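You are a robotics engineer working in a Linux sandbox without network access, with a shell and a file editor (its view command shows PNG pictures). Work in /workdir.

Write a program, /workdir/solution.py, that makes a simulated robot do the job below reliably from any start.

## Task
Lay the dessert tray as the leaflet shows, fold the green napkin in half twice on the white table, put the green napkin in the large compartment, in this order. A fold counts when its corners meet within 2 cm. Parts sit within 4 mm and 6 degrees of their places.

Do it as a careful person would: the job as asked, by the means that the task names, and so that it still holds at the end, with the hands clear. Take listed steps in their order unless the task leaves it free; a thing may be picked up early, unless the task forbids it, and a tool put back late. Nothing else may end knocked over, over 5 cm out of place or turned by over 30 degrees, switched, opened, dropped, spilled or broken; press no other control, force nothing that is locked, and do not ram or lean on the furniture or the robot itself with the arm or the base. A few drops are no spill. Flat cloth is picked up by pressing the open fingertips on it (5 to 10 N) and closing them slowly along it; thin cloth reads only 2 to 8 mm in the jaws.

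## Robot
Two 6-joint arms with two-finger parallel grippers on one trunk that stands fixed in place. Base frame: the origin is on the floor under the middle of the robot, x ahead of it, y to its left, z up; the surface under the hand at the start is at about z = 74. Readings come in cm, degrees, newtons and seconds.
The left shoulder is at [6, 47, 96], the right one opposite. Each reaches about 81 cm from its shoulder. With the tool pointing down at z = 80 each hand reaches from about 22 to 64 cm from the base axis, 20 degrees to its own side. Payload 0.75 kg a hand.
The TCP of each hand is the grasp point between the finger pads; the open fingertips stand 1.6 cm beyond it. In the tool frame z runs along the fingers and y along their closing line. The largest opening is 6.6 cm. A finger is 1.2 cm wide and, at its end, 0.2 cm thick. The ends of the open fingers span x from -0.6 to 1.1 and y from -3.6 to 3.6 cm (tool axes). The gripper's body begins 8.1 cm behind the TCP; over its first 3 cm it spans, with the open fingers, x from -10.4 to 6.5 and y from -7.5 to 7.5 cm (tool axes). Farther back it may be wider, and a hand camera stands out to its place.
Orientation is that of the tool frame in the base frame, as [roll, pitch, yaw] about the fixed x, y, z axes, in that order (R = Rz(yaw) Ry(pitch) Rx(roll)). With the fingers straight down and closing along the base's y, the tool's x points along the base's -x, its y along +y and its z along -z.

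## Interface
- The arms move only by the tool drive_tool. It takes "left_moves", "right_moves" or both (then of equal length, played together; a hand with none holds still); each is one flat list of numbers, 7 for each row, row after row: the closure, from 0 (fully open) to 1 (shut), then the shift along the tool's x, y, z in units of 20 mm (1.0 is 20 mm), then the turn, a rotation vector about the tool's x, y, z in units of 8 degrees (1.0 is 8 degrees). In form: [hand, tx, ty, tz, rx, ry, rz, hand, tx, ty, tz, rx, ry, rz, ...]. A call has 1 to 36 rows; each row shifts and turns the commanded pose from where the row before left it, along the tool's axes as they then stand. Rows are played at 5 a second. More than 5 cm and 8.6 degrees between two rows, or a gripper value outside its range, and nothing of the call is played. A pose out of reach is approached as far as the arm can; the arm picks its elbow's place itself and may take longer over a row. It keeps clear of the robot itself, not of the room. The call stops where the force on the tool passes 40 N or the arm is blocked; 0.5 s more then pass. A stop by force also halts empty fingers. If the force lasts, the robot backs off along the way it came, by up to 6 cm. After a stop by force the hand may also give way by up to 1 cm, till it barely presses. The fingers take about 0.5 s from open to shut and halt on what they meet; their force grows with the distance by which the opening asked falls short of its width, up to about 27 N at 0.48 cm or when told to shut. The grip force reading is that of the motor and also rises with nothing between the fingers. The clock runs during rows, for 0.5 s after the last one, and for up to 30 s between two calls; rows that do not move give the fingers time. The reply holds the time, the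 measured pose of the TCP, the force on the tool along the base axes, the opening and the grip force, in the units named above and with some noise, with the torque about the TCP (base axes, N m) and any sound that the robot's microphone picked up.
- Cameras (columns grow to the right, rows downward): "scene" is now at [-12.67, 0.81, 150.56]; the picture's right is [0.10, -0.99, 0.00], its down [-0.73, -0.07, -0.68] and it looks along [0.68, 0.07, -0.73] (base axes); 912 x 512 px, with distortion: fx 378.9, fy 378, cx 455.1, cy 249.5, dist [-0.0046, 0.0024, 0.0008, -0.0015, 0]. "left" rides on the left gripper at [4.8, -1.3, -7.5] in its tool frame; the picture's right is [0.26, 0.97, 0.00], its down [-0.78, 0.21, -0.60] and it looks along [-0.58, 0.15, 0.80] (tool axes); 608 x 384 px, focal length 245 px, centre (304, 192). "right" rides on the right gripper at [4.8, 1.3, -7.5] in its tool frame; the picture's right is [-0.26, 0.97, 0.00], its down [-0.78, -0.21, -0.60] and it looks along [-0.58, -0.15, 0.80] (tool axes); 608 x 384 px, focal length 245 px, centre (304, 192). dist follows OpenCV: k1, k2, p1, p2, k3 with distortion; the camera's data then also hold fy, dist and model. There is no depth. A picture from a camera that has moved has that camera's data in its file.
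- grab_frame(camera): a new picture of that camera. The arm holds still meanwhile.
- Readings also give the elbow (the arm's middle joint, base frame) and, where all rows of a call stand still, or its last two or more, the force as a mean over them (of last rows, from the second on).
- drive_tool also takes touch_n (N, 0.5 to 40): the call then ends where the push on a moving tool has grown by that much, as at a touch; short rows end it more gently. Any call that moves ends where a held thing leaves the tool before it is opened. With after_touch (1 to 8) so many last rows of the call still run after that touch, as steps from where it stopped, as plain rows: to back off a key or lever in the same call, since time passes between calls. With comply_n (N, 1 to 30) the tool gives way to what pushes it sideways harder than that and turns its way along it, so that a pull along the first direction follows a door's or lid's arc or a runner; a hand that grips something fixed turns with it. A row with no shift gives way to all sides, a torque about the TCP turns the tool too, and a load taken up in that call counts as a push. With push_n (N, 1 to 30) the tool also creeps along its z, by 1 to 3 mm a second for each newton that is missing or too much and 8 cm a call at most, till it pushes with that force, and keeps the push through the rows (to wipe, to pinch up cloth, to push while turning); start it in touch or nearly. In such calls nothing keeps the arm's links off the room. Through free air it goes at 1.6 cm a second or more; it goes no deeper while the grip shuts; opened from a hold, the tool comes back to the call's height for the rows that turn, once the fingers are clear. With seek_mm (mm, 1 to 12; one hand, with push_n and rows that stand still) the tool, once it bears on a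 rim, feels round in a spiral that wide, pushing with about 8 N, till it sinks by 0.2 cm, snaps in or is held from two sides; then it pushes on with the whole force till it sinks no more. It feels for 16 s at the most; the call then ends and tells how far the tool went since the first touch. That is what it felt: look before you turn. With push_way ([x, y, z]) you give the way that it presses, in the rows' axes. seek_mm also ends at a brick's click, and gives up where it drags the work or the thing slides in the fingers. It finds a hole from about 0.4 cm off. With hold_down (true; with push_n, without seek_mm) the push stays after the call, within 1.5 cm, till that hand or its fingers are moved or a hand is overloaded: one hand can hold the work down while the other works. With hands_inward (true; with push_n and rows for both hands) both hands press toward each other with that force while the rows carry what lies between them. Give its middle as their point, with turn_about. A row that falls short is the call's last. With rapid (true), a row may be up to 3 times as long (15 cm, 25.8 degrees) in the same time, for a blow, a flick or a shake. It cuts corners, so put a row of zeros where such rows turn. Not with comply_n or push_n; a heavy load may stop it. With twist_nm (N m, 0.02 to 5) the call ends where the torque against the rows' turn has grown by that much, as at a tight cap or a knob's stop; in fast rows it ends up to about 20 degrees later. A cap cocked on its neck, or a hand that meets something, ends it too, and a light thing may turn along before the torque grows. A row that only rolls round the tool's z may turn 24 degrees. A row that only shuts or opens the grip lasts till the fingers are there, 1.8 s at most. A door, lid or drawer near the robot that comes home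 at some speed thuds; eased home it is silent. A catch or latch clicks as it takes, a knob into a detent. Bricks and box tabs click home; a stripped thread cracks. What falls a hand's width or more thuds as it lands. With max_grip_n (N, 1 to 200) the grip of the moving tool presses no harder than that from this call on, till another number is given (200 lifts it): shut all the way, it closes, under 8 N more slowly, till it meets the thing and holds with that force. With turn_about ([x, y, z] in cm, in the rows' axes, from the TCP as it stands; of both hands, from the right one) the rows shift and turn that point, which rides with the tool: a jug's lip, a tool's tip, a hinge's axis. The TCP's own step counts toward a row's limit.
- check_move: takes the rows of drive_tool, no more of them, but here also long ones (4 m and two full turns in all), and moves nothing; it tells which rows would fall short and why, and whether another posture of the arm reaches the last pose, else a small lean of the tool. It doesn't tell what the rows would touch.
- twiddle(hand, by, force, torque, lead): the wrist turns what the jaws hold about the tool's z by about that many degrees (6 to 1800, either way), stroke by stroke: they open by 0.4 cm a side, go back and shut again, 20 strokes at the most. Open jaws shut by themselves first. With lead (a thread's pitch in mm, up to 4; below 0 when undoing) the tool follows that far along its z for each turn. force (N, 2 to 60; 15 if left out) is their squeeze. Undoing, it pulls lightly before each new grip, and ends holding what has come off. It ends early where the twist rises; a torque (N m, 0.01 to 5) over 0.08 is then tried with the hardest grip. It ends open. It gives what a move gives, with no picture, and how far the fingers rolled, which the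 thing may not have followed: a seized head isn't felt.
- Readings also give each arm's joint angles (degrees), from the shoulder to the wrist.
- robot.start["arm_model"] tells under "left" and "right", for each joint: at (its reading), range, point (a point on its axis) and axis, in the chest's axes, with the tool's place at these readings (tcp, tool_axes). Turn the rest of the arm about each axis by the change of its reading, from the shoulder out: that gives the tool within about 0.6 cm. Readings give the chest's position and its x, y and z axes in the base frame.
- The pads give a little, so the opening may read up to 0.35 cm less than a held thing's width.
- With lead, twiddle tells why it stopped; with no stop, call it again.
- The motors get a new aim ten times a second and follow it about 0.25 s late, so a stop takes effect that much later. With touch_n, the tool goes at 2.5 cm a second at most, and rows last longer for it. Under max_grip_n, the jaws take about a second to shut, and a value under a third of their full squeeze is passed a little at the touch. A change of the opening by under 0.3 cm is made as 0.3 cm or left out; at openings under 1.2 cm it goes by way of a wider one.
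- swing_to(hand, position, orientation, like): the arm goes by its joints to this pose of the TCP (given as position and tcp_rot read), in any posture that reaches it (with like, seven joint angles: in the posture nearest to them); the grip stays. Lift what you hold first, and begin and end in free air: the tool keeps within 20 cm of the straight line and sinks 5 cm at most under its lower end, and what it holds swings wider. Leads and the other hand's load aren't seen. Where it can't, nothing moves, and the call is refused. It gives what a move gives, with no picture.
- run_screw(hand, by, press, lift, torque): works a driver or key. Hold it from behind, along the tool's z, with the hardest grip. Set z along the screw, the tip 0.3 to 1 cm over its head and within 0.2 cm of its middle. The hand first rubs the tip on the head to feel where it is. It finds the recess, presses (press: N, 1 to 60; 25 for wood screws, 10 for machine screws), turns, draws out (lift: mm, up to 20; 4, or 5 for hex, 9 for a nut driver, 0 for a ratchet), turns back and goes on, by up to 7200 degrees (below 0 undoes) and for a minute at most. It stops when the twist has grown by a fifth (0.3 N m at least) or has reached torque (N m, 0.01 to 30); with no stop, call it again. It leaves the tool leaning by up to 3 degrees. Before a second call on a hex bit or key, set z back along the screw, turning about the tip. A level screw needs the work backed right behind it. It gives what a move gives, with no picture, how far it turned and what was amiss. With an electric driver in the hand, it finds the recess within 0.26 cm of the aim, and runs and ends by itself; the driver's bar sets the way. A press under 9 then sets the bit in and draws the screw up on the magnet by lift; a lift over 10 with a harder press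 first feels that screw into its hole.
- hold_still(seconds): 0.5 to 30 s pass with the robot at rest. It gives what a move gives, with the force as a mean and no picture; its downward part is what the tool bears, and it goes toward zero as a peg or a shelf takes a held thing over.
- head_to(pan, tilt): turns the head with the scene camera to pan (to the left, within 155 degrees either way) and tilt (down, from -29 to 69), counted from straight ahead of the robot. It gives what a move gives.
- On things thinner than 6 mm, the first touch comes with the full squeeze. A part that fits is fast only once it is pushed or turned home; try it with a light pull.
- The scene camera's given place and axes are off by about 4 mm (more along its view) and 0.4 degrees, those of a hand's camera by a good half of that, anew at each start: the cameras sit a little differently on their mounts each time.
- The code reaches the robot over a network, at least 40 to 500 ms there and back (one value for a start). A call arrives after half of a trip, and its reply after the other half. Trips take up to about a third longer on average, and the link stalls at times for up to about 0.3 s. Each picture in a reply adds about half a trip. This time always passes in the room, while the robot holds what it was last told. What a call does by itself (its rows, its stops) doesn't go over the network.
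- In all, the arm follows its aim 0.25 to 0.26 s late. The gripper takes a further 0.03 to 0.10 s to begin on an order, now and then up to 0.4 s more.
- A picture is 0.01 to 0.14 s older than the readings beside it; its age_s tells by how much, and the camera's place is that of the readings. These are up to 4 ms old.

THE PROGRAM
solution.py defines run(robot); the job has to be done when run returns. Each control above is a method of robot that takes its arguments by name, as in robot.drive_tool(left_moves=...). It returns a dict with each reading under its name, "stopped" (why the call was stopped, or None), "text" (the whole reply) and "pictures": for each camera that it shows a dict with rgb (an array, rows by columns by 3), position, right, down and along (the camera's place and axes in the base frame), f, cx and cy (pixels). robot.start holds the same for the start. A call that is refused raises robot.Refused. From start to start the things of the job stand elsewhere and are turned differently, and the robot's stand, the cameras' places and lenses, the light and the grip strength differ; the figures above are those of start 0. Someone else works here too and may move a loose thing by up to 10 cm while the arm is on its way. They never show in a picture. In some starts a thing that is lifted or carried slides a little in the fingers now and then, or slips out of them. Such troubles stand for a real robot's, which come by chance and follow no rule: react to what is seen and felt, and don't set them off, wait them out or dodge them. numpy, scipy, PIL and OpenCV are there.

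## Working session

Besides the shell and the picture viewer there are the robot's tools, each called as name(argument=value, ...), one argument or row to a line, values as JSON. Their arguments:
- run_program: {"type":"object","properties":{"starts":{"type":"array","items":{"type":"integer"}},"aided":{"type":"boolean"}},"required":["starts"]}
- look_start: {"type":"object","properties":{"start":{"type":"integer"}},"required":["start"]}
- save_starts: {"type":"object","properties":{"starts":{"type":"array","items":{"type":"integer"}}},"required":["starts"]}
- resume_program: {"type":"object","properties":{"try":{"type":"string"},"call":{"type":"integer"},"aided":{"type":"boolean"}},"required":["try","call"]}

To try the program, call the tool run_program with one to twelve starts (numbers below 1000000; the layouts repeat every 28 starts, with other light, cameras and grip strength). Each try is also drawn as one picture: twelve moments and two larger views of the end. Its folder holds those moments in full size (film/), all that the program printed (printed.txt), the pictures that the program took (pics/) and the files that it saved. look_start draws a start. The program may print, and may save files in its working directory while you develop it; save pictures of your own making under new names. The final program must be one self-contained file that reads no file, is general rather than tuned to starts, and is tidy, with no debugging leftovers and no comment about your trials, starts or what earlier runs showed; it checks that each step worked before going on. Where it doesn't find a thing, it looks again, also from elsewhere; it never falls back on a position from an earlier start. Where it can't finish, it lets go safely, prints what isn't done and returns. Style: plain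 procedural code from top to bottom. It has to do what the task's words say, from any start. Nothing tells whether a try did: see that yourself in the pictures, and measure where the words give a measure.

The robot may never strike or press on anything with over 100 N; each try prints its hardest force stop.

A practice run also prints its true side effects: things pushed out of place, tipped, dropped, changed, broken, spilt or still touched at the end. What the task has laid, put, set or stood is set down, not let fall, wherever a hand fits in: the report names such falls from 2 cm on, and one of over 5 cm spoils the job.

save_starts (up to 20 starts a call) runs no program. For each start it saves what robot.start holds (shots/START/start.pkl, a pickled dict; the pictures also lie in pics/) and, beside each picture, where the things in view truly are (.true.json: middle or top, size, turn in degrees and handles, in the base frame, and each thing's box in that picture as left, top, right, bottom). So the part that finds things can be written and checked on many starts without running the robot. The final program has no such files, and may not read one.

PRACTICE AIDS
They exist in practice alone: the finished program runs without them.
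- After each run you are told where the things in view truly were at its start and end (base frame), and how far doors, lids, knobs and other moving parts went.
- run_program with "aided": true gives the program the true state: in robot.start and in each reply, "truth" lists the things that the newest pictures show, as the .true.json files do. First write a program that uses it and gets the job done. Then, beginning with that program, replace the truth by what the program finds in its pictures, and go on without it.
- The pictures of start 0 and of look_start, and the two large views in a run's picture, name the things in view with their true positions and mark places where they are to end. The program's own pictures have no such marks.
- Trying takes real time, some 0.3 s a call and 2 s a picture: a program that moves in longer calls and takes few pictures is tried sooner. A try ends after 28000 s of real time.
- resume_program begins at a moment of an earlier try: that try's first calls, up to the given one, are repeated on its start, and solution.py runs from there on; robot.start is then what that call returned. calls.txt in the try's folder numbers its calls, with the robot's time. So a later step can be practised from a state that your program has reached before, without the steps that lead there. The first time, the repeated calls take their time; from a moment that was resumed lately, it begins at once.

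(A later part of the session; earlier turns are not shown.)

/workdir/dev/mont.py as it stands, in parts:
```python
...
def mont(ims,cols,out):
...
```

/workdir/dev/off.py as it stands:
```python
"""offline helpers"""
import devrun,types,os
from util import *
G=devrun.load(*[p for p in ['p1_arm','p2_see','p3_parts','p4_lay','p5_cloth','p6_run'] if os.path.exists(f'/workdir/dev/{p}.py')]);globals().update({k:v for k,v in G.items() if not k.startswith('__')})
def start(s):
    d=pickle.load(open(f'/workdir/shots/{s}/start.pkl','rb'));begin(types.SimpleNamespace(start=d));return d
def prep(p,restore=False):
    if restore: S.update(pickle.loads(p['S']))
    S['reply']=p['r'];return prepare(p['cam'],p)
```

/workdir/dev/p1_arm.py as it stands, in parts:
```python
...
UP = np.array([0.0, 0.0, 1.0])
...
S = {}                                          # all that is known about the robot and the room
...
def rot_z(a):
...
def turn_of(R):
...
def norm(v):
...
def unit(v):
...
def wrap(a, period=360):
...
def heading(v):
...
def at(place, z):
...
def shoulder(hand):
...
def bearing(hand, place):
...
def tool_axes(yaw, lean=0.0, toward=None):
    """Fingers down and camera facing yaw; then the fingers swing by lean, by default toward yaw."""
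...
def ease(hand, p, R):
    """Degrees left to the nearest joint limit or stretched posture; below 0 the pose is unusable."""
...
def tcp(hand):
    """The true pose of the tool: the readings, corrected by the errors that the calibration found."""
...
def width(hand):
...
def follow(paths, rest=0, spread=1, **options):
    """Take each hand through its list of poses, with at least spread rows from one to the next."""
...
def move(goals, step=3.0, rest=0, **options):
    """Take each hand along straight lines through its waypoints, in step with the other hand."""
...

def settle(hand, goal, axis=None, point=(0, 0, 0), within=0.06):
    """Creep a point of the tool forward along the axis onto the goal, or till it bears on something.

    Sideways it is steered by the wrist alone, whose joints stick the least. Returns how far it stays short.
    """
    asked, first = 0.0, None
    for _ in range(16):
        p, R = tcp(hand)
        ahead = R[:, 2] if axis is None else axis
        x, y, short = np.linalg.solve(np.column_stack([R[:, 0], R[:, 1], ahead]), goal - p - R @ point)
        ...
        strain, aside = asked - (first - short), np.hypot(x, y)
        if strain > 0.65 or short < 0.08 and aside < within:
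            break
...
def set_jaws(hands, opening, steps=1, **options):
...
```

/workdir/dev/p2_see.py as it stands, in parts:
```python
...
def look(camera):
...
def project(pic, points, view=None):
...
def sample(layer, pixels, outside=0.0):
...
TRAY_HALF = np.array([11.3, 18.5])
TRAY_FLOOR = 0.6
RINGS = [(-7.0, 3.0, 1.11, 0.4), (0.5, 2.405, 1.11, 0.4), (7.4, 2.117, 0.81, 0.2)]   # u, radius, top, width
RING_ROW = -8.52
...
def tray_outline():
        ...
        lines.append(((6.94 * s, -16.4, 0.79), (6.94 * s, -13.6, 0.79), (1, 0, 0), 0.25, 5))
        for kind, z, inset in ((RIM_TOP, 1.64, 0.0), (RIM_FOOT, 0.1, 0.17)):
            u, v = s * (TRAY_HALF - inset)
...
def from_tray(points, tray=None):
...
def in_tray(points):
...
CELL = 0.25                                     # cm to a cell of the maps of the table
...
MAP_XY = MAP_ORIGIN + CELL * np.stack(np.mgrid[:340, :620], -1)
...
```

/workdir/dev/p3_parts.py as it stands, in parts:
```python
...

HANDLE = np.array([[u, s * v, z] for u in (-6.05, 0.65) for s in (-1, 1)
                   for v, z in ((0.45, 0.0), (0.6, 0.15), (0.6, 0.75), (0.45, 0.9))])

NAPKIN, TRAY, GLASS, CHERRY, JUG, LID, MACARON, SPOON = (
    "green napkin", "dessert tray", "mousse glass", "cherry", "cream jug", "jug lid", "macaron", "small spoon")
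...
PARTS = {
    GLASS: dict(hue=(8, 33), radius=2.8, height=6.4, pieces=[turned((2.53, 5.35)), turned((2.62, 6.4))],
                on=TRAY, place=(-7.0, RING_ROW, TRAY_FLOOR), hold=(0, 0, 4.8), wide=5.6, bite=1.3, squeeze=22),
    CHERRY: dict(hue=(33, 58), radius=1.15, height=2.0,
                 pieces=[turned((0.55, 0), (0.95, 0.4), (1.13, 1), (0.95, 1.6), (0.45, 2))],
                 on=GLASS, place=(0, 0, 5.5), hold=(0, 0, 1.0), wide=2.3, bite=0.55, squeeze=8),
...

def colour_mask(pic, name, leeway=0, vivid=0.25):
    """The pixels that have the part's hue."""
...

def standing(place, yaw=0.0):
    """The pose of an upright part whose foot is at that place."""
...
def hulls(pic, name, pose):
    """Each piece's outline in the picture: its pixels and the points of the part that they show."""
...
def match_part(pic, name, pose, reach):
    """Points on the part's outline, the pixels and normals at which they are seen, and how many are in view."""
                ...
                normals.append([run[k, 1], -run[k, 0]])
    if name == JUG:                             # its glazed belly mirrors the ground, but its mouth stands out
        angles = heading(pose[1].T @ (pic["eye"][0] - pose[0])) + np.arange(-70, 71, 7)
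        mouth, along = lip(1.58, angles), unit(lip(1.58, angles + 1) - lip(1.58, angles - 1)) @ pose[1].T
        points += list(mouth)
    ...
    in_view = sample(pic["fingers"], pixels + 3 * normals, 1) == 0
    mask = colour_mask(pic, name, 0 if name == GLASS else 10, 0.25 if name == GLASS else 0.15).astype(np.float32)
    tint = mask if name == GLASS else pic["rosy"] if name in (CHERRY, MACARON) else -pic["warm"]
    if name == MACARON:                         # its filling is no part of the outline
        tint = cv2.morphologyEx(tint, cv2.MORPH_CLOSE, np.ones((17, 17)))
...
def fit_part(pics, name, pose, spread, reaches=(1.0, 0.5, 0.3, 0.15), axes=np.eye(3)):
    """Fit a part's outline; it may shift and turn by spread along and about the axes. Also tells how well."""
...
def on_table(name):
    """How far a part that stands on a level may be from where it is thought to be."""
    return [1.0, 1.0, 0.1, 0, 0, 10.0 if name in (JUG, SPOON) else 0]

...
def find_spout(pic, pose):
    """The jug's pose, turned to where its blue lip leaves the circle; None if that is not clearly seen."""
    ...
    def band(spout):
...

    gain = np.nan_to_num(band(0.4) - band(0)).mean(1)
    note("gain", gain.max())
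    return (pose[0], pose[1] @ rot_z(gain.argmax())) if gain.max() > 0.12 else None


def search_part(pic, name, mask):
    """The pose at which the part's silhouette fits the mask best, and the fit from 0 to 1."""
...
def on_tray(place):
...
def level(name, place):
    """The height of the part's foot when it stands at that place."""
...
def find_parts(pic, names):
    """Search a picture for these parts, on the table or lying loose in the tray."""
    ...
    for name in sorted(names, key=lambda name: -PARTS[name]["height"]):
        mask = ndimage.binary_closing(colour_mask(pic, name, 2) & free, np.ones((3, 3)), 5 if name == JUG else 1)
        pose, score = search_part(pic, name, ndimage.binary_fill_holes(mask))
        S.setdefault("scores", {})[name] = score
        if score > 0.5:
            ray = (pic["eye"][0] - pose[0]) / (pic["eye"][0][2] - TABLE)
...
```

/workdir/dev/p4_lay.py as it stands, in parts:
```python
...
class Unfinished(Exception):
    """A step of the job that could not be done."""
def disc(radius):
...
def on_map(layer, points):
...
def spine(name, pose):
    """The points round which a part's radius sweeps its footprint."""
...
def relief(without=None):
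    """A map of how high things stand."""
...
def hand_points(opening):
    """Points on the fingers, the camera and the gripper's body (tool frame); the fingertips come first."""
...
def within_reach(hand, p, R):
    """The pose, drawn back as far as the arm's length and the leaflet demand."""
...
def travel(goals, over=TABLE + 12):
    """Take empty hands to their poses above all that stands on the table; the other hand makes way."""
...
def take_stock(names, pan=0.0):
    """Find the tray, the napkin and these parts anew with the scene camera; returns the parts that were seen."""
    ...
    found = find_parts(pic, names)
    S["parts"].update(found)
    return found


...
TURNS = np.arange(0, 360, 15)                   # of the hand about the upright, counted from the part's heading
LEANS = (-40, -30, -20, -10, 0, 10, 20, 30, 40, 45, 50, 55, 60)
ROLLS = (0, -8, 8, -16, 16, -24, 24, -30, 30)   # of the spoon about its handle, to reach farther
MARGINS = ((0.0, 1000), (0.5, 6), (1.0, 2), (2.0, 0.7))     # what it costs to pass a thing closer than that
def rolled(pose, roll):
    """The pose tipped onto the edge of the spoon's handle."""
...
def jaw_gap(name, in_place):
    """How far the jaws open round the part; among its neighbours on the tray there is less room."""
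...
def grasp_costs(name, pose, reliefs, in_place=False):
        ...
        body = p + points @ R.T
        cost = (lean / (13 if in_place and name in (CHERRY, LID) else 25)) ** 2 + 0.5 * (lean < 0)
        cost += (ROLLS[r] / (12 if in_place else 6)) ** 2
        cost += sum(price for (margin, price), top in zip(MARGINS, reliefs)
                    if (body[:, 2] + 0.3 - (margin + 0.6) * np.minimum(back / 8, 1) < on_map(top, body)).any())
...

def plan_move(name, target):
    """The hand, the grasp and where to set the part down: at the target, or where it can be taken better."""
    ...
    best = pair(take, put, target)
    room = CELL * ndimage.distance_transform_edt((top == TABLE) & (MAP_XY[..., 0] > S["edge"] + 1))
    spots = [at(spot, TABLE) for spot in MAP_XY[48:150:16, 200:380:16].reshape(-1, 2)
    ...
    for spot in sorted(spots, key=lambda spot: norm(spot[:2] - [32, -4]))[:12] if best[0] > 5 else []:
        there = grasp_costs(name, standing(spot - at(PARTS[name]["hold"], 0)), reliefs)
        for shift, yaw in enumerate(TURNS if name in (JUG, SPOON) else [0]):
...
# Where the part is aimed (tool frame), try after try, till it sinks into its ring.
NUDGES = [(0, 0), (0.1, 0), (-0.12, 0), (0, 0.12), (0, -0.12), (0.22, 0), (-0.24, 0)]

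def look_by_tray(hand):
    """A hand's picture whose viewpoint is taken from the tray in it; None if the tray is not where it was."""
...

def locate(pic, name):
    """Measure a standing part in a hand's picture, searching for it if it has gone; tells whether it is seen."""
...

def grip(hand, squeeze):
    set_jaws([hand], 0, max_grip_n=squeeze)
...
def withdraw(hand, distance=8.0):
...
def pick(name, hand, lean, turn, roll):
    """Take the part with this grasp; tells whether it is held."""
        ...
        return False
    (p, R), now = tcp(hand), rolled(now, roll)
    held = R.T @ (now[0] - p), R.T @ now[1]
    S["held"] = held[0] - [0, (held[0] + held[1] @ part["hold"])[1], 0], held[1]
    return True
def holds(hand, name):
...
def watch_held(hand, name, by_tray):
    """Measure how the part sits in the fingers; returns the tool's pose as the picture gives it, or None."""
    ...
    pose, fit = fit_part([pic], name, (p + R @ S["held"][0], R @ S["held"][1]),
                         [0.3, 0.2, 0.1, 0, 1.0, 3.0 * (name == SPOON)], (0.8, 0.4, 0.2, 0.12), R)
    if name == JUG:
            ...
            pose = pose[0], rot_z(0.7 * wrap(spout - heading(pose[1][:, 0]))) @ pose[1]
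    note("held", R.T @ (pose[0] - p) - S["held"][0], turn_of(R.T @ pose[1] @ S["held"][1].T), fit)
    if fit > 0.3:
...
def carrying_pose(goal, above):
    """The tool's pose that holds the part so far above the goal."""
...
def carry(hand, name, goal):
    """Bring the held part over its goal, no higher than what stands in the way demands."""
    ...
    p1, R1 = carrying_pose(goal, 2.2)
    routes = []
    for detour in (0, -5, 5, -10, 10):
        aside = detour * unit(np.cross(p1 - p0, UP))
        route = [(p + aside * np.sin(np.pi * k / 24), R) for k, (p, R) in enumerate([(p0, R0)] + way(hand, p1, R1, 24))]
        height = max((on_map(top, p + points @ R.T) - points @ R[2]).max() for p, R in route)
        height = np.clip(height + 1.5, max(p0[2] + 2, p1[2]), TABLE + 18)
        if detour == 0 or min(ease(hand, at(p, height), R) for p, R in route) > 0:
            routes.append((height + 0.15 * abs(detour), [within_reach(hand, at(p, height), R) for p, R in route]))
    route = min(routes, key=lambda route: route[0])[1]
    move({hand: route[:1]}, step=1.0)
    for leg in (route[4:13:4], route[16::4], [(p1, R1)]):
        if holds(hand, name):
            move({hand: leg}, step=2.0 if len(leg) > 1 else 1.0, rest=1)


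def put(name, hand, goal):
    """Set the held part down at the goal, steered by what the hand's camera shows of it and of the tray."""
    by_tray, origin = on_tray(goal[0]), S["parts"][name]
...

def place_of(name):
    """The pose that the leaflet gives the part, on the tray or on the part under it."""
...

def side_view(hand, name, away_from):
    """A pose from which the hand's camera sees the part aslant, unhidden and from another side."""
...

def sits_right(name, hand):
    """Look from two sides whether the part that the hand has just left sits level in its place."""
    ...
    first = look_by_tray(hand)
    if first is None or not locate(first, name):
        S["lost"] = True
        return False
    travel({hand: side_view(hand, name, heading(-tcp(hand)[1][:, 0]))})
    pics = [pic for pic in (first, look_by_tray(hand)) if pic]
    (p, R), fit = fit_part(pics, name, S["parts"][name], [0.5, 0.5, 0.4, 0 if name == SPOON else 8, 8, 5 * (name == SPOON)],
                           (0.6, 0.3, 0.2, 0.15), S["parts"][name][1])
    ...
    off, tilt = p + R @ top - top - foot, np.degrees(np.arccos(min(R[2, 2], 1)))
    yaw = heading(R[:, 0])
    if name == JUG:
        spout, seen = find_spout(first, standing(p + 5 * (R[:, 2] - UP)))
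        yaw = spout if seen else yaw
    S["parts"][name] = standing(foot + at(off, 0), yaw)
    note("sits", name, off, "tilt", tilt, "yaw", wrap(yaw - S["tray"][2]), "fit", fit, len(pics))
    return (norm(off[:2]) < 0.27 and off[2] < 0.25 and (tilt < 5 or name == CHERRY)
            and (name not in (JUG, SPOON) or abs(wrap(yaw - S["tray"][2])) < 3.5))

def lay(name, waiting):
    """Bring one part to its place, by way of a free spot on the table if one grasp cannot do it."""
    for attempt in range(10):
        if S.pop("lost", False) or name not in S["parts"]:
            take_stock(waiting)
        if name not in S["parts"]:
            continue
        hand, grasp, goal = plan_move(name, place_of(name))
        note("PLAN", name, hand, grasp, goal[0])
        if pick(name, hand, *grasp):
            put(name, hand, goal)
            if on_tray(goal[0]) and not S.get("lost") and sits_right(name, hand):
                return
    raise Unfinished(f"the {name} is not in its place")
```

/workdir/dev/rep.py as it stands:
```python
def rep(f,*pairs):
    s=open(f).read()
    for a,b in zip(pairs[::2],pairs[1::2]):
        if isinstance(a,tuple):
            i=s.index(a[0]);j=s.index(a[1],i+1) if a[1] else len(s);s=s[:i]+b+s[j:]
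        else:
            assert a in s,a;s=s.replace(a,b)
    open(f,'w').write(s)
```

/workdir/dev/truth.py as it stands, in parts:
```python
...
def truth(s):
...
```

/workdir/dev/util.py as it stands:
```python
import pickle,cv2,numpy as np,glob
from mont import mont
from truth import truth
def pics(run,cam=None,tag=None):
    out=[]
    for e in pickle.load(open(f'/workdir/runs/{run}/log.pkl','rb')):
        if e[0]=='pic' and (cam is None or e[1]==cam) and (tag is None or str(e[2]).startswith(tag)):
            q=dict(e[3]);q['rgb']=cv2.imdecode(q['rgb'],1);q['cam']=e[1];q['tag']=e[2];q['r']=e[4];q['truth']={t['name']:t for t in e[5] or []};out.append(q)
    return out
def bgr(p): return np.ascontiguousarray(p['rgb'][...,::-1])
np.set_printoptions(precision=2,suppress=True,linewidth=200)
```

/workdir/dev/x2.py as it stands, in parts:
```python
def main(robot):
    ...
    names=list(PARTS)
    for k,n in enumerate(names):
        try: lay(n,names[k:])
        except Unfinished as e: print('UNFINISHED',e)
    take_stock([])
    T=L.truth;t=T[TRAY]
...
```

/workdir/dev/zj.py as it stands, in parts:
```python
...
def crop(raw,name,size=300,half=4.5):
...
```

```bash
cd /workdir/dev; cat > e.py <<'E'
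from rep import rep
rep('p3_parts.py',
('def colour_mask','def standing'),
'''def colour_mask(pic, name, leeway=0, vivid=0.25, sheen=0):
    """The pixels that have the part's hue, which a sheen may shift."""
    low, high = np.add(PARTS[name]["hue"], sheen)
    return ((pic["hue"] > low - leeway) & (pic["hue"] < high + leeway) & (pic["vivid"] > vivid)
            & (pic["green"] < 0.02) & (pic["fingers"] == 0))


''',
('''    mask = colour_mask(pic, name, 0 if name == GLASS''','''    if name == MACARON:  '''),
'''    mask = colour_mask(pic, name, 10, 0.15).astype(np.float32)
    tint = pic["rosy"] if name in (CHERRY, MACARON) else -pic["warm"]
    if name == GLASS:
        hue = np.median(wrap(sample(pic["hue"], (pixels + pixels.mean(0)) / 2)))
        tint = mask = colour_mask(pic, name, sheen=np.clip(hue - 22, 0, 24)).astype(np.float32)
''',
'''    gain = np.nan_to_num(band(0.4) - band(0)).mean(1)
    note("gain", gain.max())
    return (pose[0], pose[1] @ rot_z(gain.argmax())) if gain.max() > 0.12 else None
''','''    gain = np.nan_to_num(band(0.4) - band(0)).mean(1)
    steep = unit(pic["eye"][0] - pose[0] - 5 * UP)[2] > 0.62
    return (pose[0], pose[1] @ rot_z(gain.argmax())) if steep and gain.max() > 0.12 else None
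''',
'10.0 if name in (JUG, SPOON) else 0]','10.0 if name == SPOON else 0]',
('''        mask = ndimage.binary_closing(colour_mask(pic, name, 2)''','''        if score > 0.5:'''),
'''        masks = [ndimage.binary_closing(colour_mask(pic, name, 2, sheen=sheen) & free, np.ones((3, 3)),
                                        5 if name == JUG else 1) for sheen in ((0, 9, 20) if name == GLASS else (0,))]
        pose, score = max((search_part(pic, name, ndimage.binary_fill_holes(mask)) for mask in masks),
                          key=lambda result: result[1])
''')
rep('p1_arm.py','point=(0, 0, 0), within=0.06):','point=(0, 0, 0), within=0.06, press=0.65):','strain > 0.65','strain > press')
rep('p4_lay.py',
'''        cost = (lean / (13 if in_place and name in (CHERRY, LID) else 25)) ** 2 + 0.5 * (lean < 0)
        cost += (ROLLS[r] / (12 if in_place else 6)) ** 2
''','''        cost = (lean / 25) ** 2 + 0.5 * (lean < 0) + (ROLLS[r] / 6) ** 2
        cost += in_place * (lean / (17 if lean > 0 and name not in (MACARON, SPOON) else 23)) ** 4
''',
'''        if name == JUG:
            cost += np.interp(abs(wrap(turn))''','''        if name == JUG and abs(lean) < 40:
            cost += np.interp(abs(wrap(turn))''',
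'ROLLS = (0, -8, 8, -16, 16, -24, 24, -30, 30)  ','ROLLS = (0, -8, 8, -16, 16, -24, 24)           ',
('def locate','def grip'),
'''def turn_by_spout(pic, pose):
    """The jug's pose with the heading that the picture shows, if it shows it."""
    turned_pose = find_spout(pic, pose)
    if turned_pose is None:
        return pose
    S["spout seen"] = True
    return fit_part([pic], JUG, turned_pose, [0.2, 0.2, 0, 0, 0, 10], (0.3, 0.15))[0]


def locate(pic, name):
    """Measure a standing part in a hand's picture, searching for it if it has gone; tells whether it is seen."""
    p, R = S["parts"][name]
    pose, fit = fit_part([pic], name, (at(p, level(name, p)), R), on_table(name))
    if fit < 0.45:
        for found in find_parts(pic, [name]).values():
            found, better = fit_part([pic], name, found, on_table(name))
            if better > 0.5:
                pose, fit, S["spout seen"] = found, better, False
    note("locate", name, pose[0] - S["parts"][name][0], fit)
    if fit >= 0.35:
        S["parts"][name] = turn_by_spout(pic, pose) if name == JUG else pose
    return fit >= 0.35


''',
('''    if name == JUG:
        spout, seen = find_spout(pic, pose)
        note("spout", wrap''','''    note("held"'''),'''    if name == JUG:
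        pose = turn_by_spout(pic, pose)
''',
('''    yaw = heading(R[:, 0])
    if name == JUG''','''    S["parts"][name] = standing(foot + at'''),'''    yaw = heading(R[:, 0])
''',
'8, 5 * (name == SPOON)]','8, 5 * (name in (JUG, SPOON))]',
'''    S["parts"].update(found)
''','''    S["parts"].update(found)
    S["spout seen"] = False
''')
E
python e.py; cat > t17.py <<'E'
from off import *
import glob,sys
G['note']=lambda *a:0
E={n:[] for n in PARTS}
for run in sorted(glob.glob('../runs/'+sys.argv[1])):
    run=run.split('/')[-1];o=[]
    for raw in pics(run):
        if 'watch_held>look_by_tray' not in raw['who']: continue
        q=prep(raw,True);G['look']=lambda h:dict(q);h=raw['cam'];p,R=tcp(h)
        n=min(S['parts'],key=lambda n:norm(S['parts'][n][0]-p-R@S['held'][0]))
        if len(sys.argv)>2 and not n.endswith(sys.argv[2]): continue
        r=watch_held(h,n,True)
        if r is None: continue
        p,R=r;T=raw['truth'];t=T[TRAY];top=np.array([0,0,PARTS[n]['height']/2])
        e=in_tray(p+R@(S['held'][0]+S['held'][1]@top))-(np.array(T[n]['centre'])-at(t['centre'],74))@rot_z(t['yaw'])
        y=wrap(heading((R@S['held'][1])[:,0])-S['tray'][2]-T[n]['yaw']+t['yaw'])*(n in(JUG,SPOON))
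        E[n].append([*e,y])
        if norm(e[:2])>.25 or abs(y)>3: o.append(f"{raw['n']}{n[-3:]}:{e[0]*10:.0f},{e[1]*10:.0f},y{y:.0f}")
    print(run,*o[:12])
for n in E:
    if E[n]: print(n,len(E[n]),np.median(E[n],0),np.std(E[n],0))
E
python t17.py '0[01][08]_*'
```

```text
008_start0 51ass:4,-1,y-0 53ass:3,-1,y-0 56ass:3,-1,y-0 58ass:3,-0,y-0 60ass:3,-0,y-0 67ass:-3,-5,y-0 69ass:2,-8,y-0 71ass:3,-5,y-0 73ass:-1,-5,y-0 75ass:4,0,y-0 131jug:-3,-1,y1 135jug:-3,-0,y1
008_start10 72ass:-3,-0,y-0 77ass:-3,-0,y-0 79ass:-3,-0,y-0 343oon:2,2,y4 345oon:2,1,y4
008_start19 49ass:7,-5,y-0 51ass:6,-5,y-0 54ass:5,-4,y-0 56ass:7,-5,y-0 58ass:7,-4,y-0 61ass:5,-4,y-0 63ass:5,-4,y-0 65ass:8,-5,y-0 67ass:7,-5,y-0 69ass:7,-4,y-0 71ass:7,-4,y-0 74ass:4,-3,y-0
008_start3 98rry:2,-3,y0 163jug:-3,1,y-2 165jug:-4,1,y-2 167jug:-3,1,y-2 169jug:-3,1,y-2 171jug:-2,2,y-2 267oon:-3,0,y-0
008_start5 137jug:-4,0,y18 139jug:-5,1,y15 141jug:-5,2,y4 143jug:-5,1,y12 145jug:-4,1,y12 148jug:-5,1,y-25 150jug:-6,1,y-3 152jug:-5,2,y1 154jug:-5,2,y0 156jug:-5,2,y3 158jug:-4,1,y6 160jug:-3,1,y9
008_start7 60ass:12,-1,y-0 62ass:11,-1,y-0 64ass:10,-0,y-0 66ass:10,0,y-0 68ass:9,-0,y-0 71ass:10,-0,y-0 73ass:11,-1,y-0 76ass:11,-1,y-0 79ass:9,-1,y-0 275lid:3,0,y0 279lid:2,-0,y0 468oon:3,0,y0
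010_start10 344oon:1,1,y3
010_start19 49ass:5,-4,y-0 51ass:5,-4,y-0 68ass:4,-5,y-0 75ass:8,-6,y-0 77ass:7,-5,y-0 85ass:7,-5,y-0 91ass:9,-6,y-0 93ass:8,-6,y-0 110ass:8,-7,y-0 116ass:6,-6,y-0 118ass:6,-6,y-0 135ass:6,-4,y-0
010_start25 171jug:-3,1,y-1 344oon:-3,1,y0 351oon:-3,0,y1 356oon:-3,-0,y0 358oon:-4,-0,y-0 401oon:-3,-0,y0 403oon:-3,0,y-0 410oon:-3,0,y1 482oon:-3,0,y0 484oon:-3,-0,y0 524oon:-3,0,y-0 532oon:-3,-0,y-0
010_start27 511ron:4,0,y0 513ron:4,1,y0 518ron:5,1,y0 637oon:-3,0,y-5 653oon:-3,0,y-5
010_start4 49ass:4,-1,y-0
010_start7 463oon:3,0,y-5 471oon:2,0,y-5
mousse glass 118 [ 0.44 -0.15 -0.01  0.  ] [0.39 0.26 0.18 0.  ]
cherry 66 [ 0.02  0.   -0.12  0.  ] [0.08 0.08 0.11 0.  ]
cream jug 93 [-0.18  0.05 -0.04 -0.16] [0.15 0.08 0.06 7.93]
jug lid 54 [-0.07  0.02 -0.12  0.  ] [0.23 0.17 0.12 0.  ]
macaron 39 [ 0.01 -0.03 -0.14  0.  ] [0.14 0.07 0.08 0.  ]
small spoon 120 [-0.08  0.03 -0.16  0.42] [0.2  0.06 0.1  1.38]
```

```bash
cd /workdir/dev; cat > zm.py <<'E'
"""zm.py part run n...: zoomed fit + matches"""
from zj import *
G['note']=lambda *a:0
ims=[];name=[n for n in PARTS if n.endswith(sys.argv[1])][0]
for a in sys.argv[2:]:
    if '_' in a: P={p['n']:p for p in pics(a)};continue
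    raw=P[min(k for k in P if k>=int(a))];im,q,M=crop(raw,name,600,8 if name==SPOON else 4)
    pose,f=fit_part([q],name,S['parts'][name],on_table(name))
    for h,_ in hulls(q,name,pose): cv2.polylines(im,[np.int32((h@M[:,:2]+M[:,2])*8)],True,(0,255,0),1,cv2.LINE_AA,3)
    for px in match_part(q,name,pose,8)[0][1]: cv2.circle(im,np.int32(px@M[:,:2]+M[:,2]).tolist(),2,(0,0,255),-1)
    print(raw['n'],pose[0]-S['parts'][name][0],f);ims.append(im)
mont(ims,3,'a.png')
E
python zm.py oon 010_start25 344 401 424 010_start27 637 010_start7 463 010_start10 344
```

```text
344 [ 0.07  0.07 -0.01] 0.8518518518518519
401 [-0.5   0.06 -0.06] 0.8214285714285714
424 [-0.11 -0.06 -0.02] 0.9375
637 [ 0.11 -0.24 -0.01] 0.7096774193548387
463 [ 0.08 -0.19 -0.03] 0.6875
344 [-0.13 -0.08  0.  ] 1.0
```

View /workdir/dev/a.png

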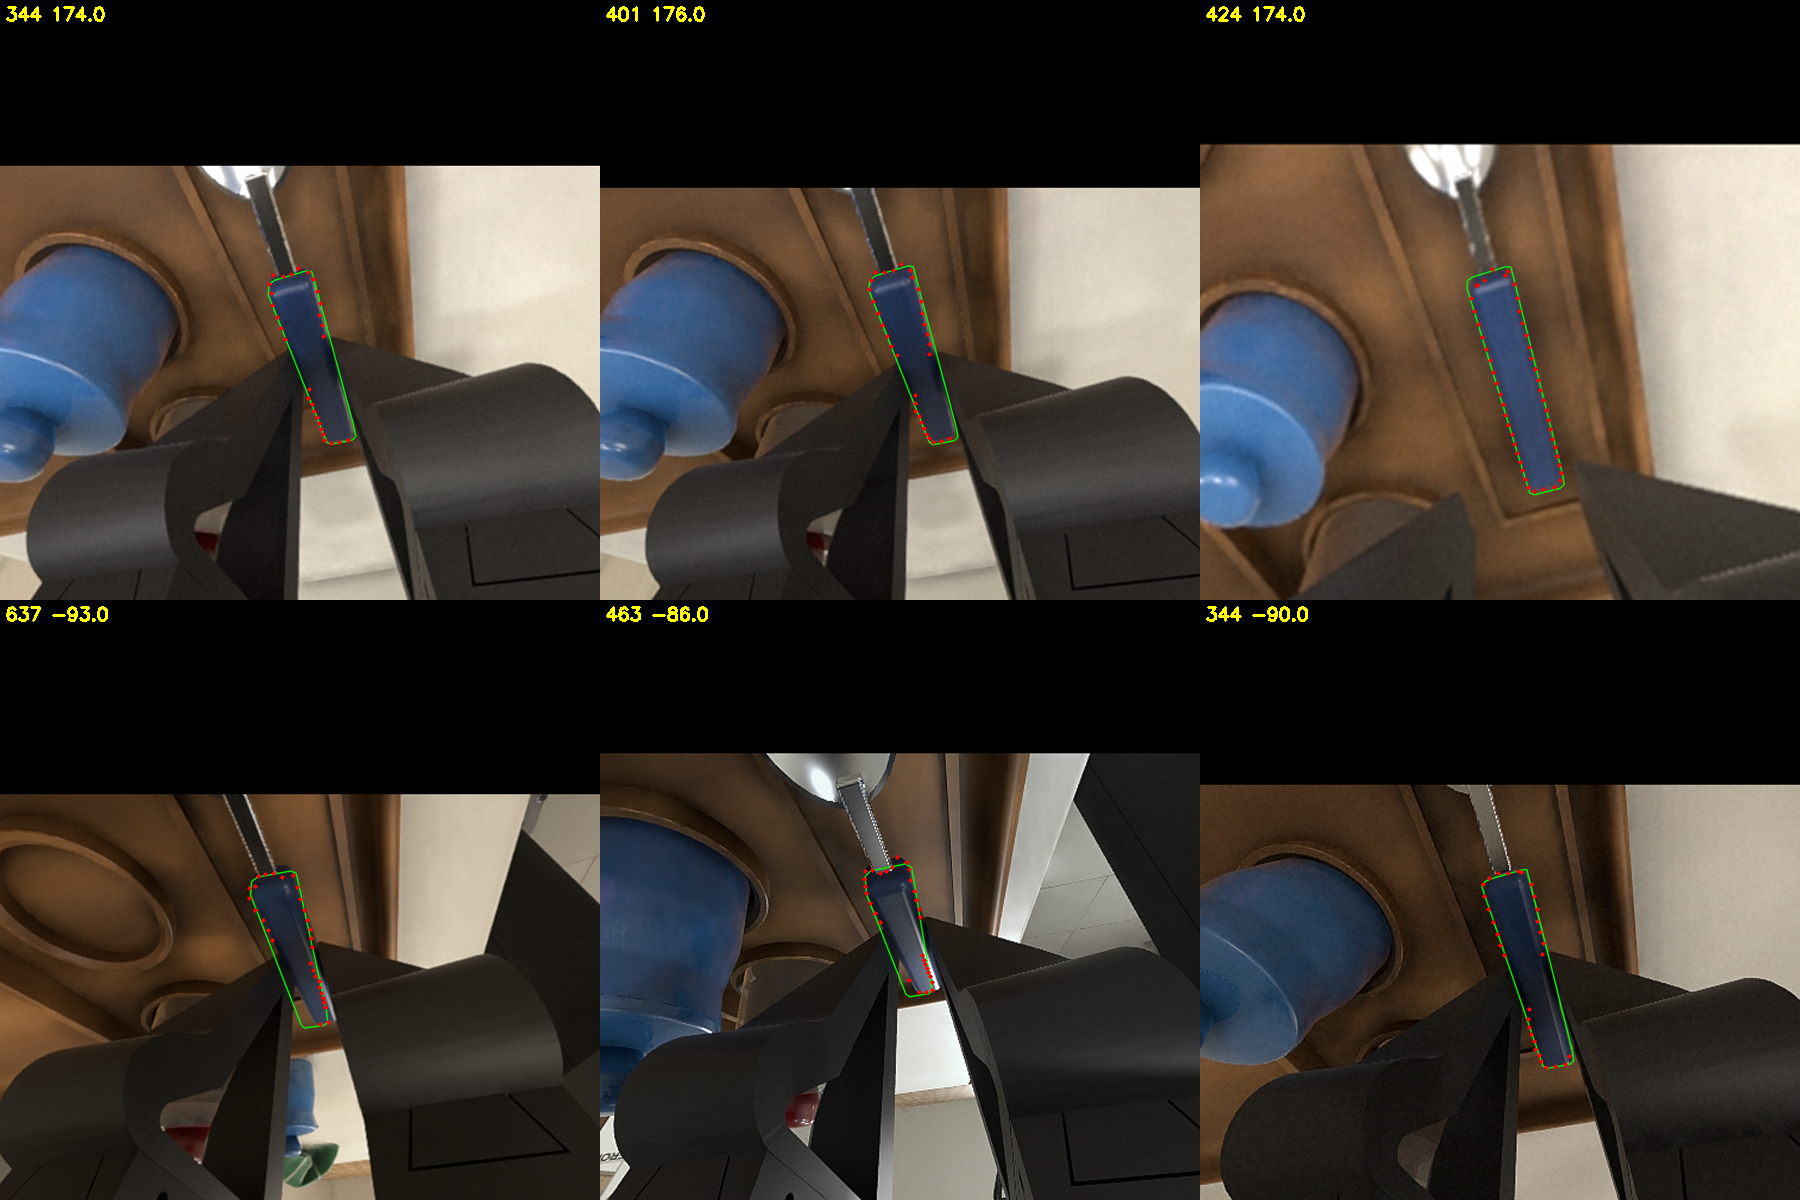

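```bash
cd /workdir/dev; cat > t18.py <<'E'
from off import *
import glob
G['note']=lambda *a:0
for run in sorted(glob.glob('../runs/0[01][08]_*')):
    run=run.split('/')[-1];o=[]
    for raw in pics(run):
        if 'watch_held' not in raw['who']: continue
        S.update(pickle.loads(raw['S']));S['reply']=raw['r'];p,R=tcp(raw['cam']);T=raw['truth']
        if norm(p-T[SPOON]['centre'])<4 and width(raw['cam'])<1.25: o.append('%.0f/%d'%(wrap(heading(R[:,1])+90-S['tray'][2]-T[SPOON]['yaw']+T[TRAY]['yaw'],180),T[SPOON]['tilt']))
    print(run,*o[:14])
ims=[]
for run,ns in (('010_start25',(344,171,58)),('010_start27',(637,511)),('010_start10',(98,))):
    P={p['n']:p for p in pics(run)}
    for n in ns:
        raw=P[min(k for k in P if k>=n)];q=prep(raw,True);G['look']=lambda h:dict(q);M=[];ft=fit_tray
        def spy(*a): M.append(ft(*a));return M[-1]
        G['fit_tray']=spy;q=look_by_tray(raw['cam']);im=np.uint8(np.clip(bgr(raw)*1.5,0,255))
        for px in project(q,from_tray(TRAY_POINTS)): cv2.circle(im,np.int32(px).tolist(),1,(0,255,0),-1)
        for px in M[-1][2][1]: cv2.circle(im,np.int32(px).tolist(),3,(0,0,255),1)
        ims.append(im)
mont(ims,3,'a.png')
E
python t18.py
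```

```text
008_start0 -1/3 -1/0 -1/1 -1/1 -1/0 -1/0 -1/1 -1/1 -0/1 -0/0 -1/0 -0/1 -1/1 -1/1
008_start10 0/1 -0/1 0/1 -0/1 1/1 3/1 3/1 1/0 0/0 -0/1 0/0 1/3 1/4 0/1
008_start19 -1/1 0/1 1/1 1/0 1/1 1/1 1/1 1/0 0/1 1/0 1/0 1/0 2/0 1/1
008_start3 -1/0 -1/0 -1/1 -0/1 -1/0
008_start5
008_start7 1/0 1/0 -0/0 0/1 -0/1 -0/0
010_start10 0/0 0/1 0/1 1/0 1/1 1/1
010_start19 -0/1 -1/1 -0/0
010_start25 0/1 0/1 1/1 -0/0 0/1 0/1 -0/1 -0/1 -0/1 -1/0 -1/0 0/1 1/0 1/0
010_start27 -1/2 -0/2 -1/2 0/0 1/0 0/1
010_start4 -0/8 0/8 -1/8 0/8 0/8 -0/8
010_start7 0/1 0/0 0/1
```

View /workdir/dev/a.png

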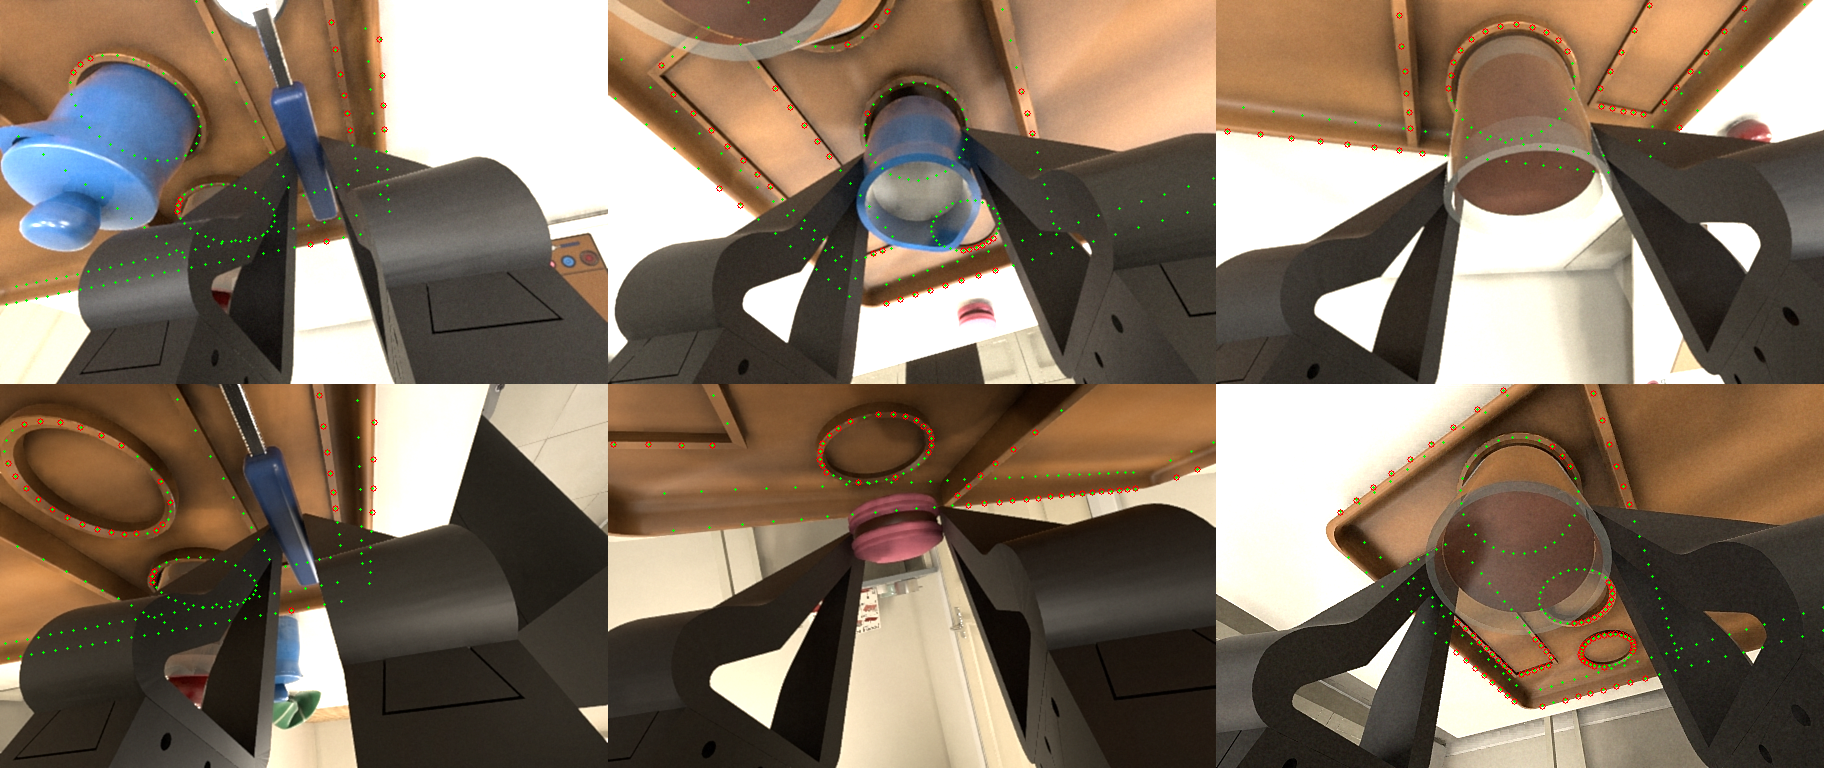

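```bash
cd /workdir/dev; cat > e.py <<'E'
from rep import rep
rep('p2_see.py','(-7.0, 3.0, 1.11, 0.4), (0.5, 2.405, 1.11, 0.4), (7.4, 2.117, 0.81, 0.2)]','(-7.0, 3.0, 1.2, 0.4), (0.5, 2.405, 1.2, 0.4), (7.4, 2.117, 0.9, 0.2)]   ',
'1.77','1.87','0.79','0.89','RIM_TOP, 1.64','RIM_TOP, 1.74','RIM_FOOT, 0.1,','RIM_FOOT, 0.2,')
rep('p3_parts.py','((0.45, 0.0), (0.6, 0.15), (0.6, 0.75), (0.45, 0.9))','((0.4, 0.0), (0.57, 0.17), (0.57, 0.73), (0.4, 0.9))','for u in (-6.05, 0.65)','for u in (-6.0, 0.6)',
'''        S.setdefault("scores", {})[name] = score
''','''        note("score", name, score)
''')
rep('p4_lay.py',
'''def plan_move(name, target):''','''def free_spots(name):
    """Places on the table with room for the part, and a map of how much room there is."""
    room = CELL * ndimage.distance_transform_edt((relief(without=name) == TABLE) & (MAP_XY[..., 0] > S["edge"] + 1))
    spots = [at(spot, TABLE) for spot in MAP_XY[48:150:16, 200:380:16].reshape(-1, 2)
             if on_map(room, spot) > (7 if name == SPOON else PARTS[name]["radius"] + 2)]
    return sorted(spots, key=lambda spot: norm(spot[:2] - [32, -4])), room


def plan_move(name, target):''',
('''    room = CELL * ndimage.distance_transform_edt((top == TABLE)''','''        there = grasp_costs'''),
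'''    spots, room = free_spots(name)
    for spot in [spot for spot in spots if norm(spot - pose[0]) > 2][:12] if best[0] > 5 else []:
''',
'''    (p, R), now = tcp(hand), rolled(now, roll)
    held = R.T @ (now[0] - p), R.T @ now[1]
''','''    (p, R), now = tcp(hand), rolled(now, roll)
    held = R.T @ (now[0] - p), tool_axes(turn, lean).T if name == SPOON else R.T @ now[1]
''',
'0, 1.0, 3.0 * (name == SPOON)]','0, 1.0, 0]',
('''    routes = []
    for detour''','def put('),
'''    routes = []
    for detour in (0, -5, 5, -10, 10):
        aside = detour * unit(np.cross(p1 - p0, UP))
        route = [(p + aside * np.sin(np.pi * k / 24), R) for k, (p, R) in enumerate([(p0, R0)] + way(hand, p1, R1, 24))]
        heights = np.array([(on_map(top, p + points @ R.T) - points @ R[2]).max() + 1.6 for p, R in route])
        heights[[0, -1]] = np.maximum(heights[[0, -1]], [p0[2] + 1.6, p1[2]])
        heights = np.minimum(ndimage.maximum_filter1d(heights, 7), TABLE + 18)
        route = [(at(p, z), R) for (p, R), z in zip(route, heights)]
        if detour == 0 or min(ease(hand, *pose) for pose in route) > 0:
            routes.append((heights.mean() + 0.1 * abs(detour), [within_reach(hand, *pose) for pose in route[::2]]))
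    route = min(routes, key=lambda route: route[0])[1]
    for leg in (route[:1], route[1:7], route[7:], [(p1, R1)]):
        if holds(hand, name):
            move({hand: leg}, step=2.0 if len(leg) > 1 else 1.0, rest=1)


''',
('def put(','def place_of'),
'''def lower(hand, name, goal, nudge):
    """Let the held part down on the goal, steered by the hand's camera; tells whether it got all the way down."""
    for above in (1.5, 0.8, -0.05):
        seen = holds(hand, name) and watch_held(hand, name, on_tray(goal[0]))
        if not seen and (above > 1 or not holds(hand, name)):
            S["lost"] = True
            return False
        p0, R0 = tcp(hand)
        p, R = seen or (p0, R0)
        aim = p0 + R0 @ R.T @ (goal[0] - p) + R0 @ at(nudge, 0), R0 @ R.T @ goal[1]
        note("put", p + R @ S["held"][0] - goal[0], turn_of(R @ S["held"][1] @ goal[1].T))
        if above > 1:
            follow({hand: [carrying_pose(aim, above)]}, rest=1, spread=4)
        elif above > 0:
            settle(hand, aim[0] + above * UP, -UP, S["held"][0], within=0.07, press=1.4)
        else:
            short = settle(hand, aim[0] + above * UP, -UP, S["held"][0], within=0.12)
    note("down", short)
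    return short < 0.3


def put(name, hand, goal):
    """Set the held part down at the goal or, if it will not sink in there, on the table; tells which."""
    carry(hand, name, goal)
    for nudge in NUDGES:
        there = lower(hand, name, goal, nudge) or not on_tray(goal[0])
        if there or S.get("lost"):
            break
        move({hand: [(tcp(hand)[0] + 2.2 * UP, tcp(hand)[1])]}, step=1.0, rest=1)
    if not there and holds(hand, name):
        spots = [standing(spot, heading(goal[1][:, 0]) + bearing(hand, spot) - bearing(hand, goal[0]))
                 for spot in free_spots(name)[0][:12]]
        goal = max(spots, key=lambda spot: ease(hand, *carrying_pose(spot, 0)))
        note("ASIDE")
        carry(hand, name, goal)
        lower(hand, name, goal, NUDGES[0])
    if not holds(hand, name):
        note("DROPPED")
        S["lost"] = True
    S["parts"][name], S["held"] = standing(goal[0], heading(goal[1][:, 0])), None
    set_jaws([hand], jaw_gap(name, on_tray(goal[0])))
    withdraw(hand)
    return there and not S.get("lost")


''',
'NUDGES = [(0, 0), (0.1, 0), (-0.12, 0), (0, 0.12), (0, -0.12), (0.22, 0), (-0.24, 0)]','NUDGES = [(0, 0), (0.12, 0), (-0.12, 0), (0, 0.12), (0, -0.12)]',
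('def side_view','def sits_right'),
'''def side_view(hands, name, away_from):
    """A hand and its pose from which its camera sees the part aslant, unhidden and from another side."""
    target, top = S["parts"][name][0] + PARTS[name]["height"] * UP, cv2.dilate(relief(without=name), disc(1.5))
    views = []
    for hand, yaw, lean in itertools.product(hands, TURNS, (0, 15, 30)):
        R, ray = tool_axes(yaw, lean), tool_axes(yaw, 42)[:, 2]
        p = target - 21 * ray - R @ (S["mount"][hand][0] * [1, 0, 1])
        p[2] = max(p[2], TABLE + 11)
        sight, body = np.linspace(target - 7 * ray, target - 20 * ray, 14), p + hand_points(OPENING) @ R.T
        if ease(hand, p, R) > 0 and (body[:, 2] > on_map(top, body)).all():
            hidden = (sight[:, 2] - 2 < on_map(top, sight)).any()
            cost = 100 * hidden + abs(abs(wrap(yaw - away_from)) - 90) + 200 / (ease(hand, p, R) + 5)
            views.append((cost, hand, (p, R)))
    return min(views, key=lambda view: view[0])[1:] if views else (hands[0], tcp(hands[0]))


''',
'travel({hand: side_view(hand, name, heading(-tcp(hand)[1][:, 0]))})','travel({hand: side_view([hand], name, heading(-tcp(hand)[1][:, 0]))[1]})',
'''    if first is None or not locate(first, name):
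        S["lost"] = True
        return False
''','''    if first is None or not locate(first, name):
        S["lost"] = True
        return False
''',
'(tilt < 5 or name == CHERRY)','(tilt < 6 or name in (CHERRY, MACARON))',
('def lay(',None),
'''def lay(name, waiting):
    """Bring one part to its place, by way of a free spot on the table if one grasp cannot do it."""
    allowance, S["spout seen"] = np.zeros(3), False
    for attempt in range(12):
        if S.pop("lost", False) or name not in S["parts"]:
            take_stock(waiting)
        if name not in S["parts"]:
            continue
        if name == JUG and not S["spout seen"]:
            hand, pose = side_view(list(SIDE), JUG, 90 + 50 * attempt)
            set_jaws([hand], OPENING)
            travel({hand: pose})
            S["lost"] = not locate(look(hand), JUG)
            continue
        foot, axes = place_of(name)
        hand, grasp, goal = plan_move(name, (foot + allowance, axes))
        note("PLAN", name, hand, np.array(grasp), goal[0])
        if pick(name, hand, *grasp) and put(name, hand, goal) and on_tray(goal[0]):
            if sits_right(name, hand):
                return
            if name == SPOON:                   # nothing centres it, so aim off against the error that was seen
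                allowance = np.clip(allowance + 0.6 * (place_of(name)[0] - S["parts"][name][0]), -0.3, 0.3)
    raise Unfinished(f"the {name} is not in its place")


def tray_handle():
    """The middle of the rim that faces the right shoulder, and the way out over it (tray frame)."""
    out = max(np.array([(1, 0, 0), (-1, 0, 0), (0, 1, 0), (0, -1, 0)]), key=lambda out: out @ in_tray(shoulder("right")))
    return out * at(TRAY_HALF - 0.4, 0) + 0.9 * UP, out


def tray_shortfall():
    """How far the tray has to come, and can come, for an upright hand to reach all its places."""
    out, others = tray_handle()[1], np.vstack([spine(name, pose) for name, pose in S["parts"].items()] + [UP])
    places = np.array([np.add(part["place"], part["hold"]) for part in PARTS.values() if part["on"] == TRAY])
    for pull in range(13):
        farthest = norm((from_tray(places + pull * out) - shoulder("right"))[:, :2]).max()
        ahead = abs(in_tray(others) - (pull + 3) * out)[:, :2] < TRAY_HALF + 1.5
        if farthest < (57 if pull else 61) or ahead.all(1).any():
            break
    return pull


def slide_tray(distance):
    """Take the tray by its near rim and slide it along the table, toward the robot or back."""
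    handle, out = tray_handle()
    for _ in range(4):
        p, yaw = from_tray(handle) + TIP * UP, S["tray"][2] + heading(out)
        R = max(tool_axes(yaw + 90), tool_axes(yaw - 90), key=lambda R: ease("right", p, R))
        travel({"right": (p + 6 * UP, R)})
        set_jaws(["right"], 3.5)
        if look_by_tray("right") is None or norm(from_tray(handle) + TIP * UP - p) > 0.8:
            take_stock([])
            continue
        move({"right": [(p + 0.8 * UP, R)]}, step=1.0, rest=1)
        settle("right", p, within=0.2)
        grip("right", 25)
        if width("right") > 0.2:
            move({"right": [(tcp("right")[0] + distance * rot_z(yaw)[:, 0] + 0.2 * UP, R)]}, step=0.5, rest=1)
        set_jaws(["right"], 3.5)
        withdraw("right")
        return take_stock([])
''')
rep('x2.py','''    for k,n in enumerate(names):
        try: lay(n,names[k:])
        except Unfinished as e: print('UNFINISHED',e)
''','''    pull=tray_shortfall();note('pull',pull)
    if pull: slide_tray(pull)
    for k,n in enumerate(names):
        try: lay(n,names[k:])
        except Unfinished as e: print('UNFINISHED',e);break
    if pull and L.truth[TRAY]['yaw']<78: slide_tray(-pull)
''')
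E
python e.py; grep -n "def take_stock" -A16 p4_lay.py
```

```text
107:def take_stock(names, pan=0.0):
108-    """Find the tray, the napkin and these parts anew with the scene camera; returns the parts that were seen."""
109-    pic = overview(pan)
110-    tray, leaflet = find_tray(pic), find_leaflet(pic)
111-    if tray is not None and norm(from_tray(TRAY_POINTS, tray) - from_tray(TRAY_POINTS)).max() > 1:
112-        move_tray(tray)
113-    if leaflet is not None:
114-        S["leaflet"] = leaflet
115-    S["napkin"] = from_above(pic, napkin_mask(pic), TABLE + 0.5) > 0.5
116-    found = find_parts(pic, names)
117-    S["parts"].update(found)
118-    S["spout seen"] = False
119-    return found
120-
121-
122-def viewpoint(hand, target, R, distance):
123-    """The TCP's place from which the hand's camera sees the target just above the fingertips."""Traceback (most recent call last):
  File "/workdir/dev/e.py", line 4, in <module>
    rep('p3_parts.py','((0.45, 0.0), (0.6, 0.15), (0.6, 0.75), (0.45, 0.9))','((0.4, 0.0), (0.57, 0.17), (0.57, 0.73), (0.4, 0.9))','for u in (-6.05, 0.65)','for u in (-6.0, 0.6)',
    ~~~^^^^^^^^^^^^^^^^^^^^^^^^^^^^^^^^^^^^^^^^^^^^^^^^^^^^^^^^^^^^^^^^^^^^^^^^^^^^^^^^^^^^^^^^^^^^^^^^^^^^^^^^^^^^^^^^^^^^^^^^^^^^^^^^^^^^^^^^^^^^^^^^^^^^^^^^^^^^^^^^^^^^^^^^^^^^^
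    '''        S.setdefault("scores", {})[name] = score
    ^^^^^^^^^^^^^^^^^^^^^^^^^^^^^^^^^^^^^^^^^^^^^^^^^^^
    ''','''        note("score", name, score)
    ^^^^^^^^^^^^^^^^^^^^^^^^^^^^^^^^^^^^^^^^^
    ''')
    ^^^^
  File "/workdir/dev/rep.py", line 7, in rep
    assert a in s,a;s=s.replace(a,b)
           ^^^^^^
AssertionError:         S.setdefault("scores", {})[name] = score
```

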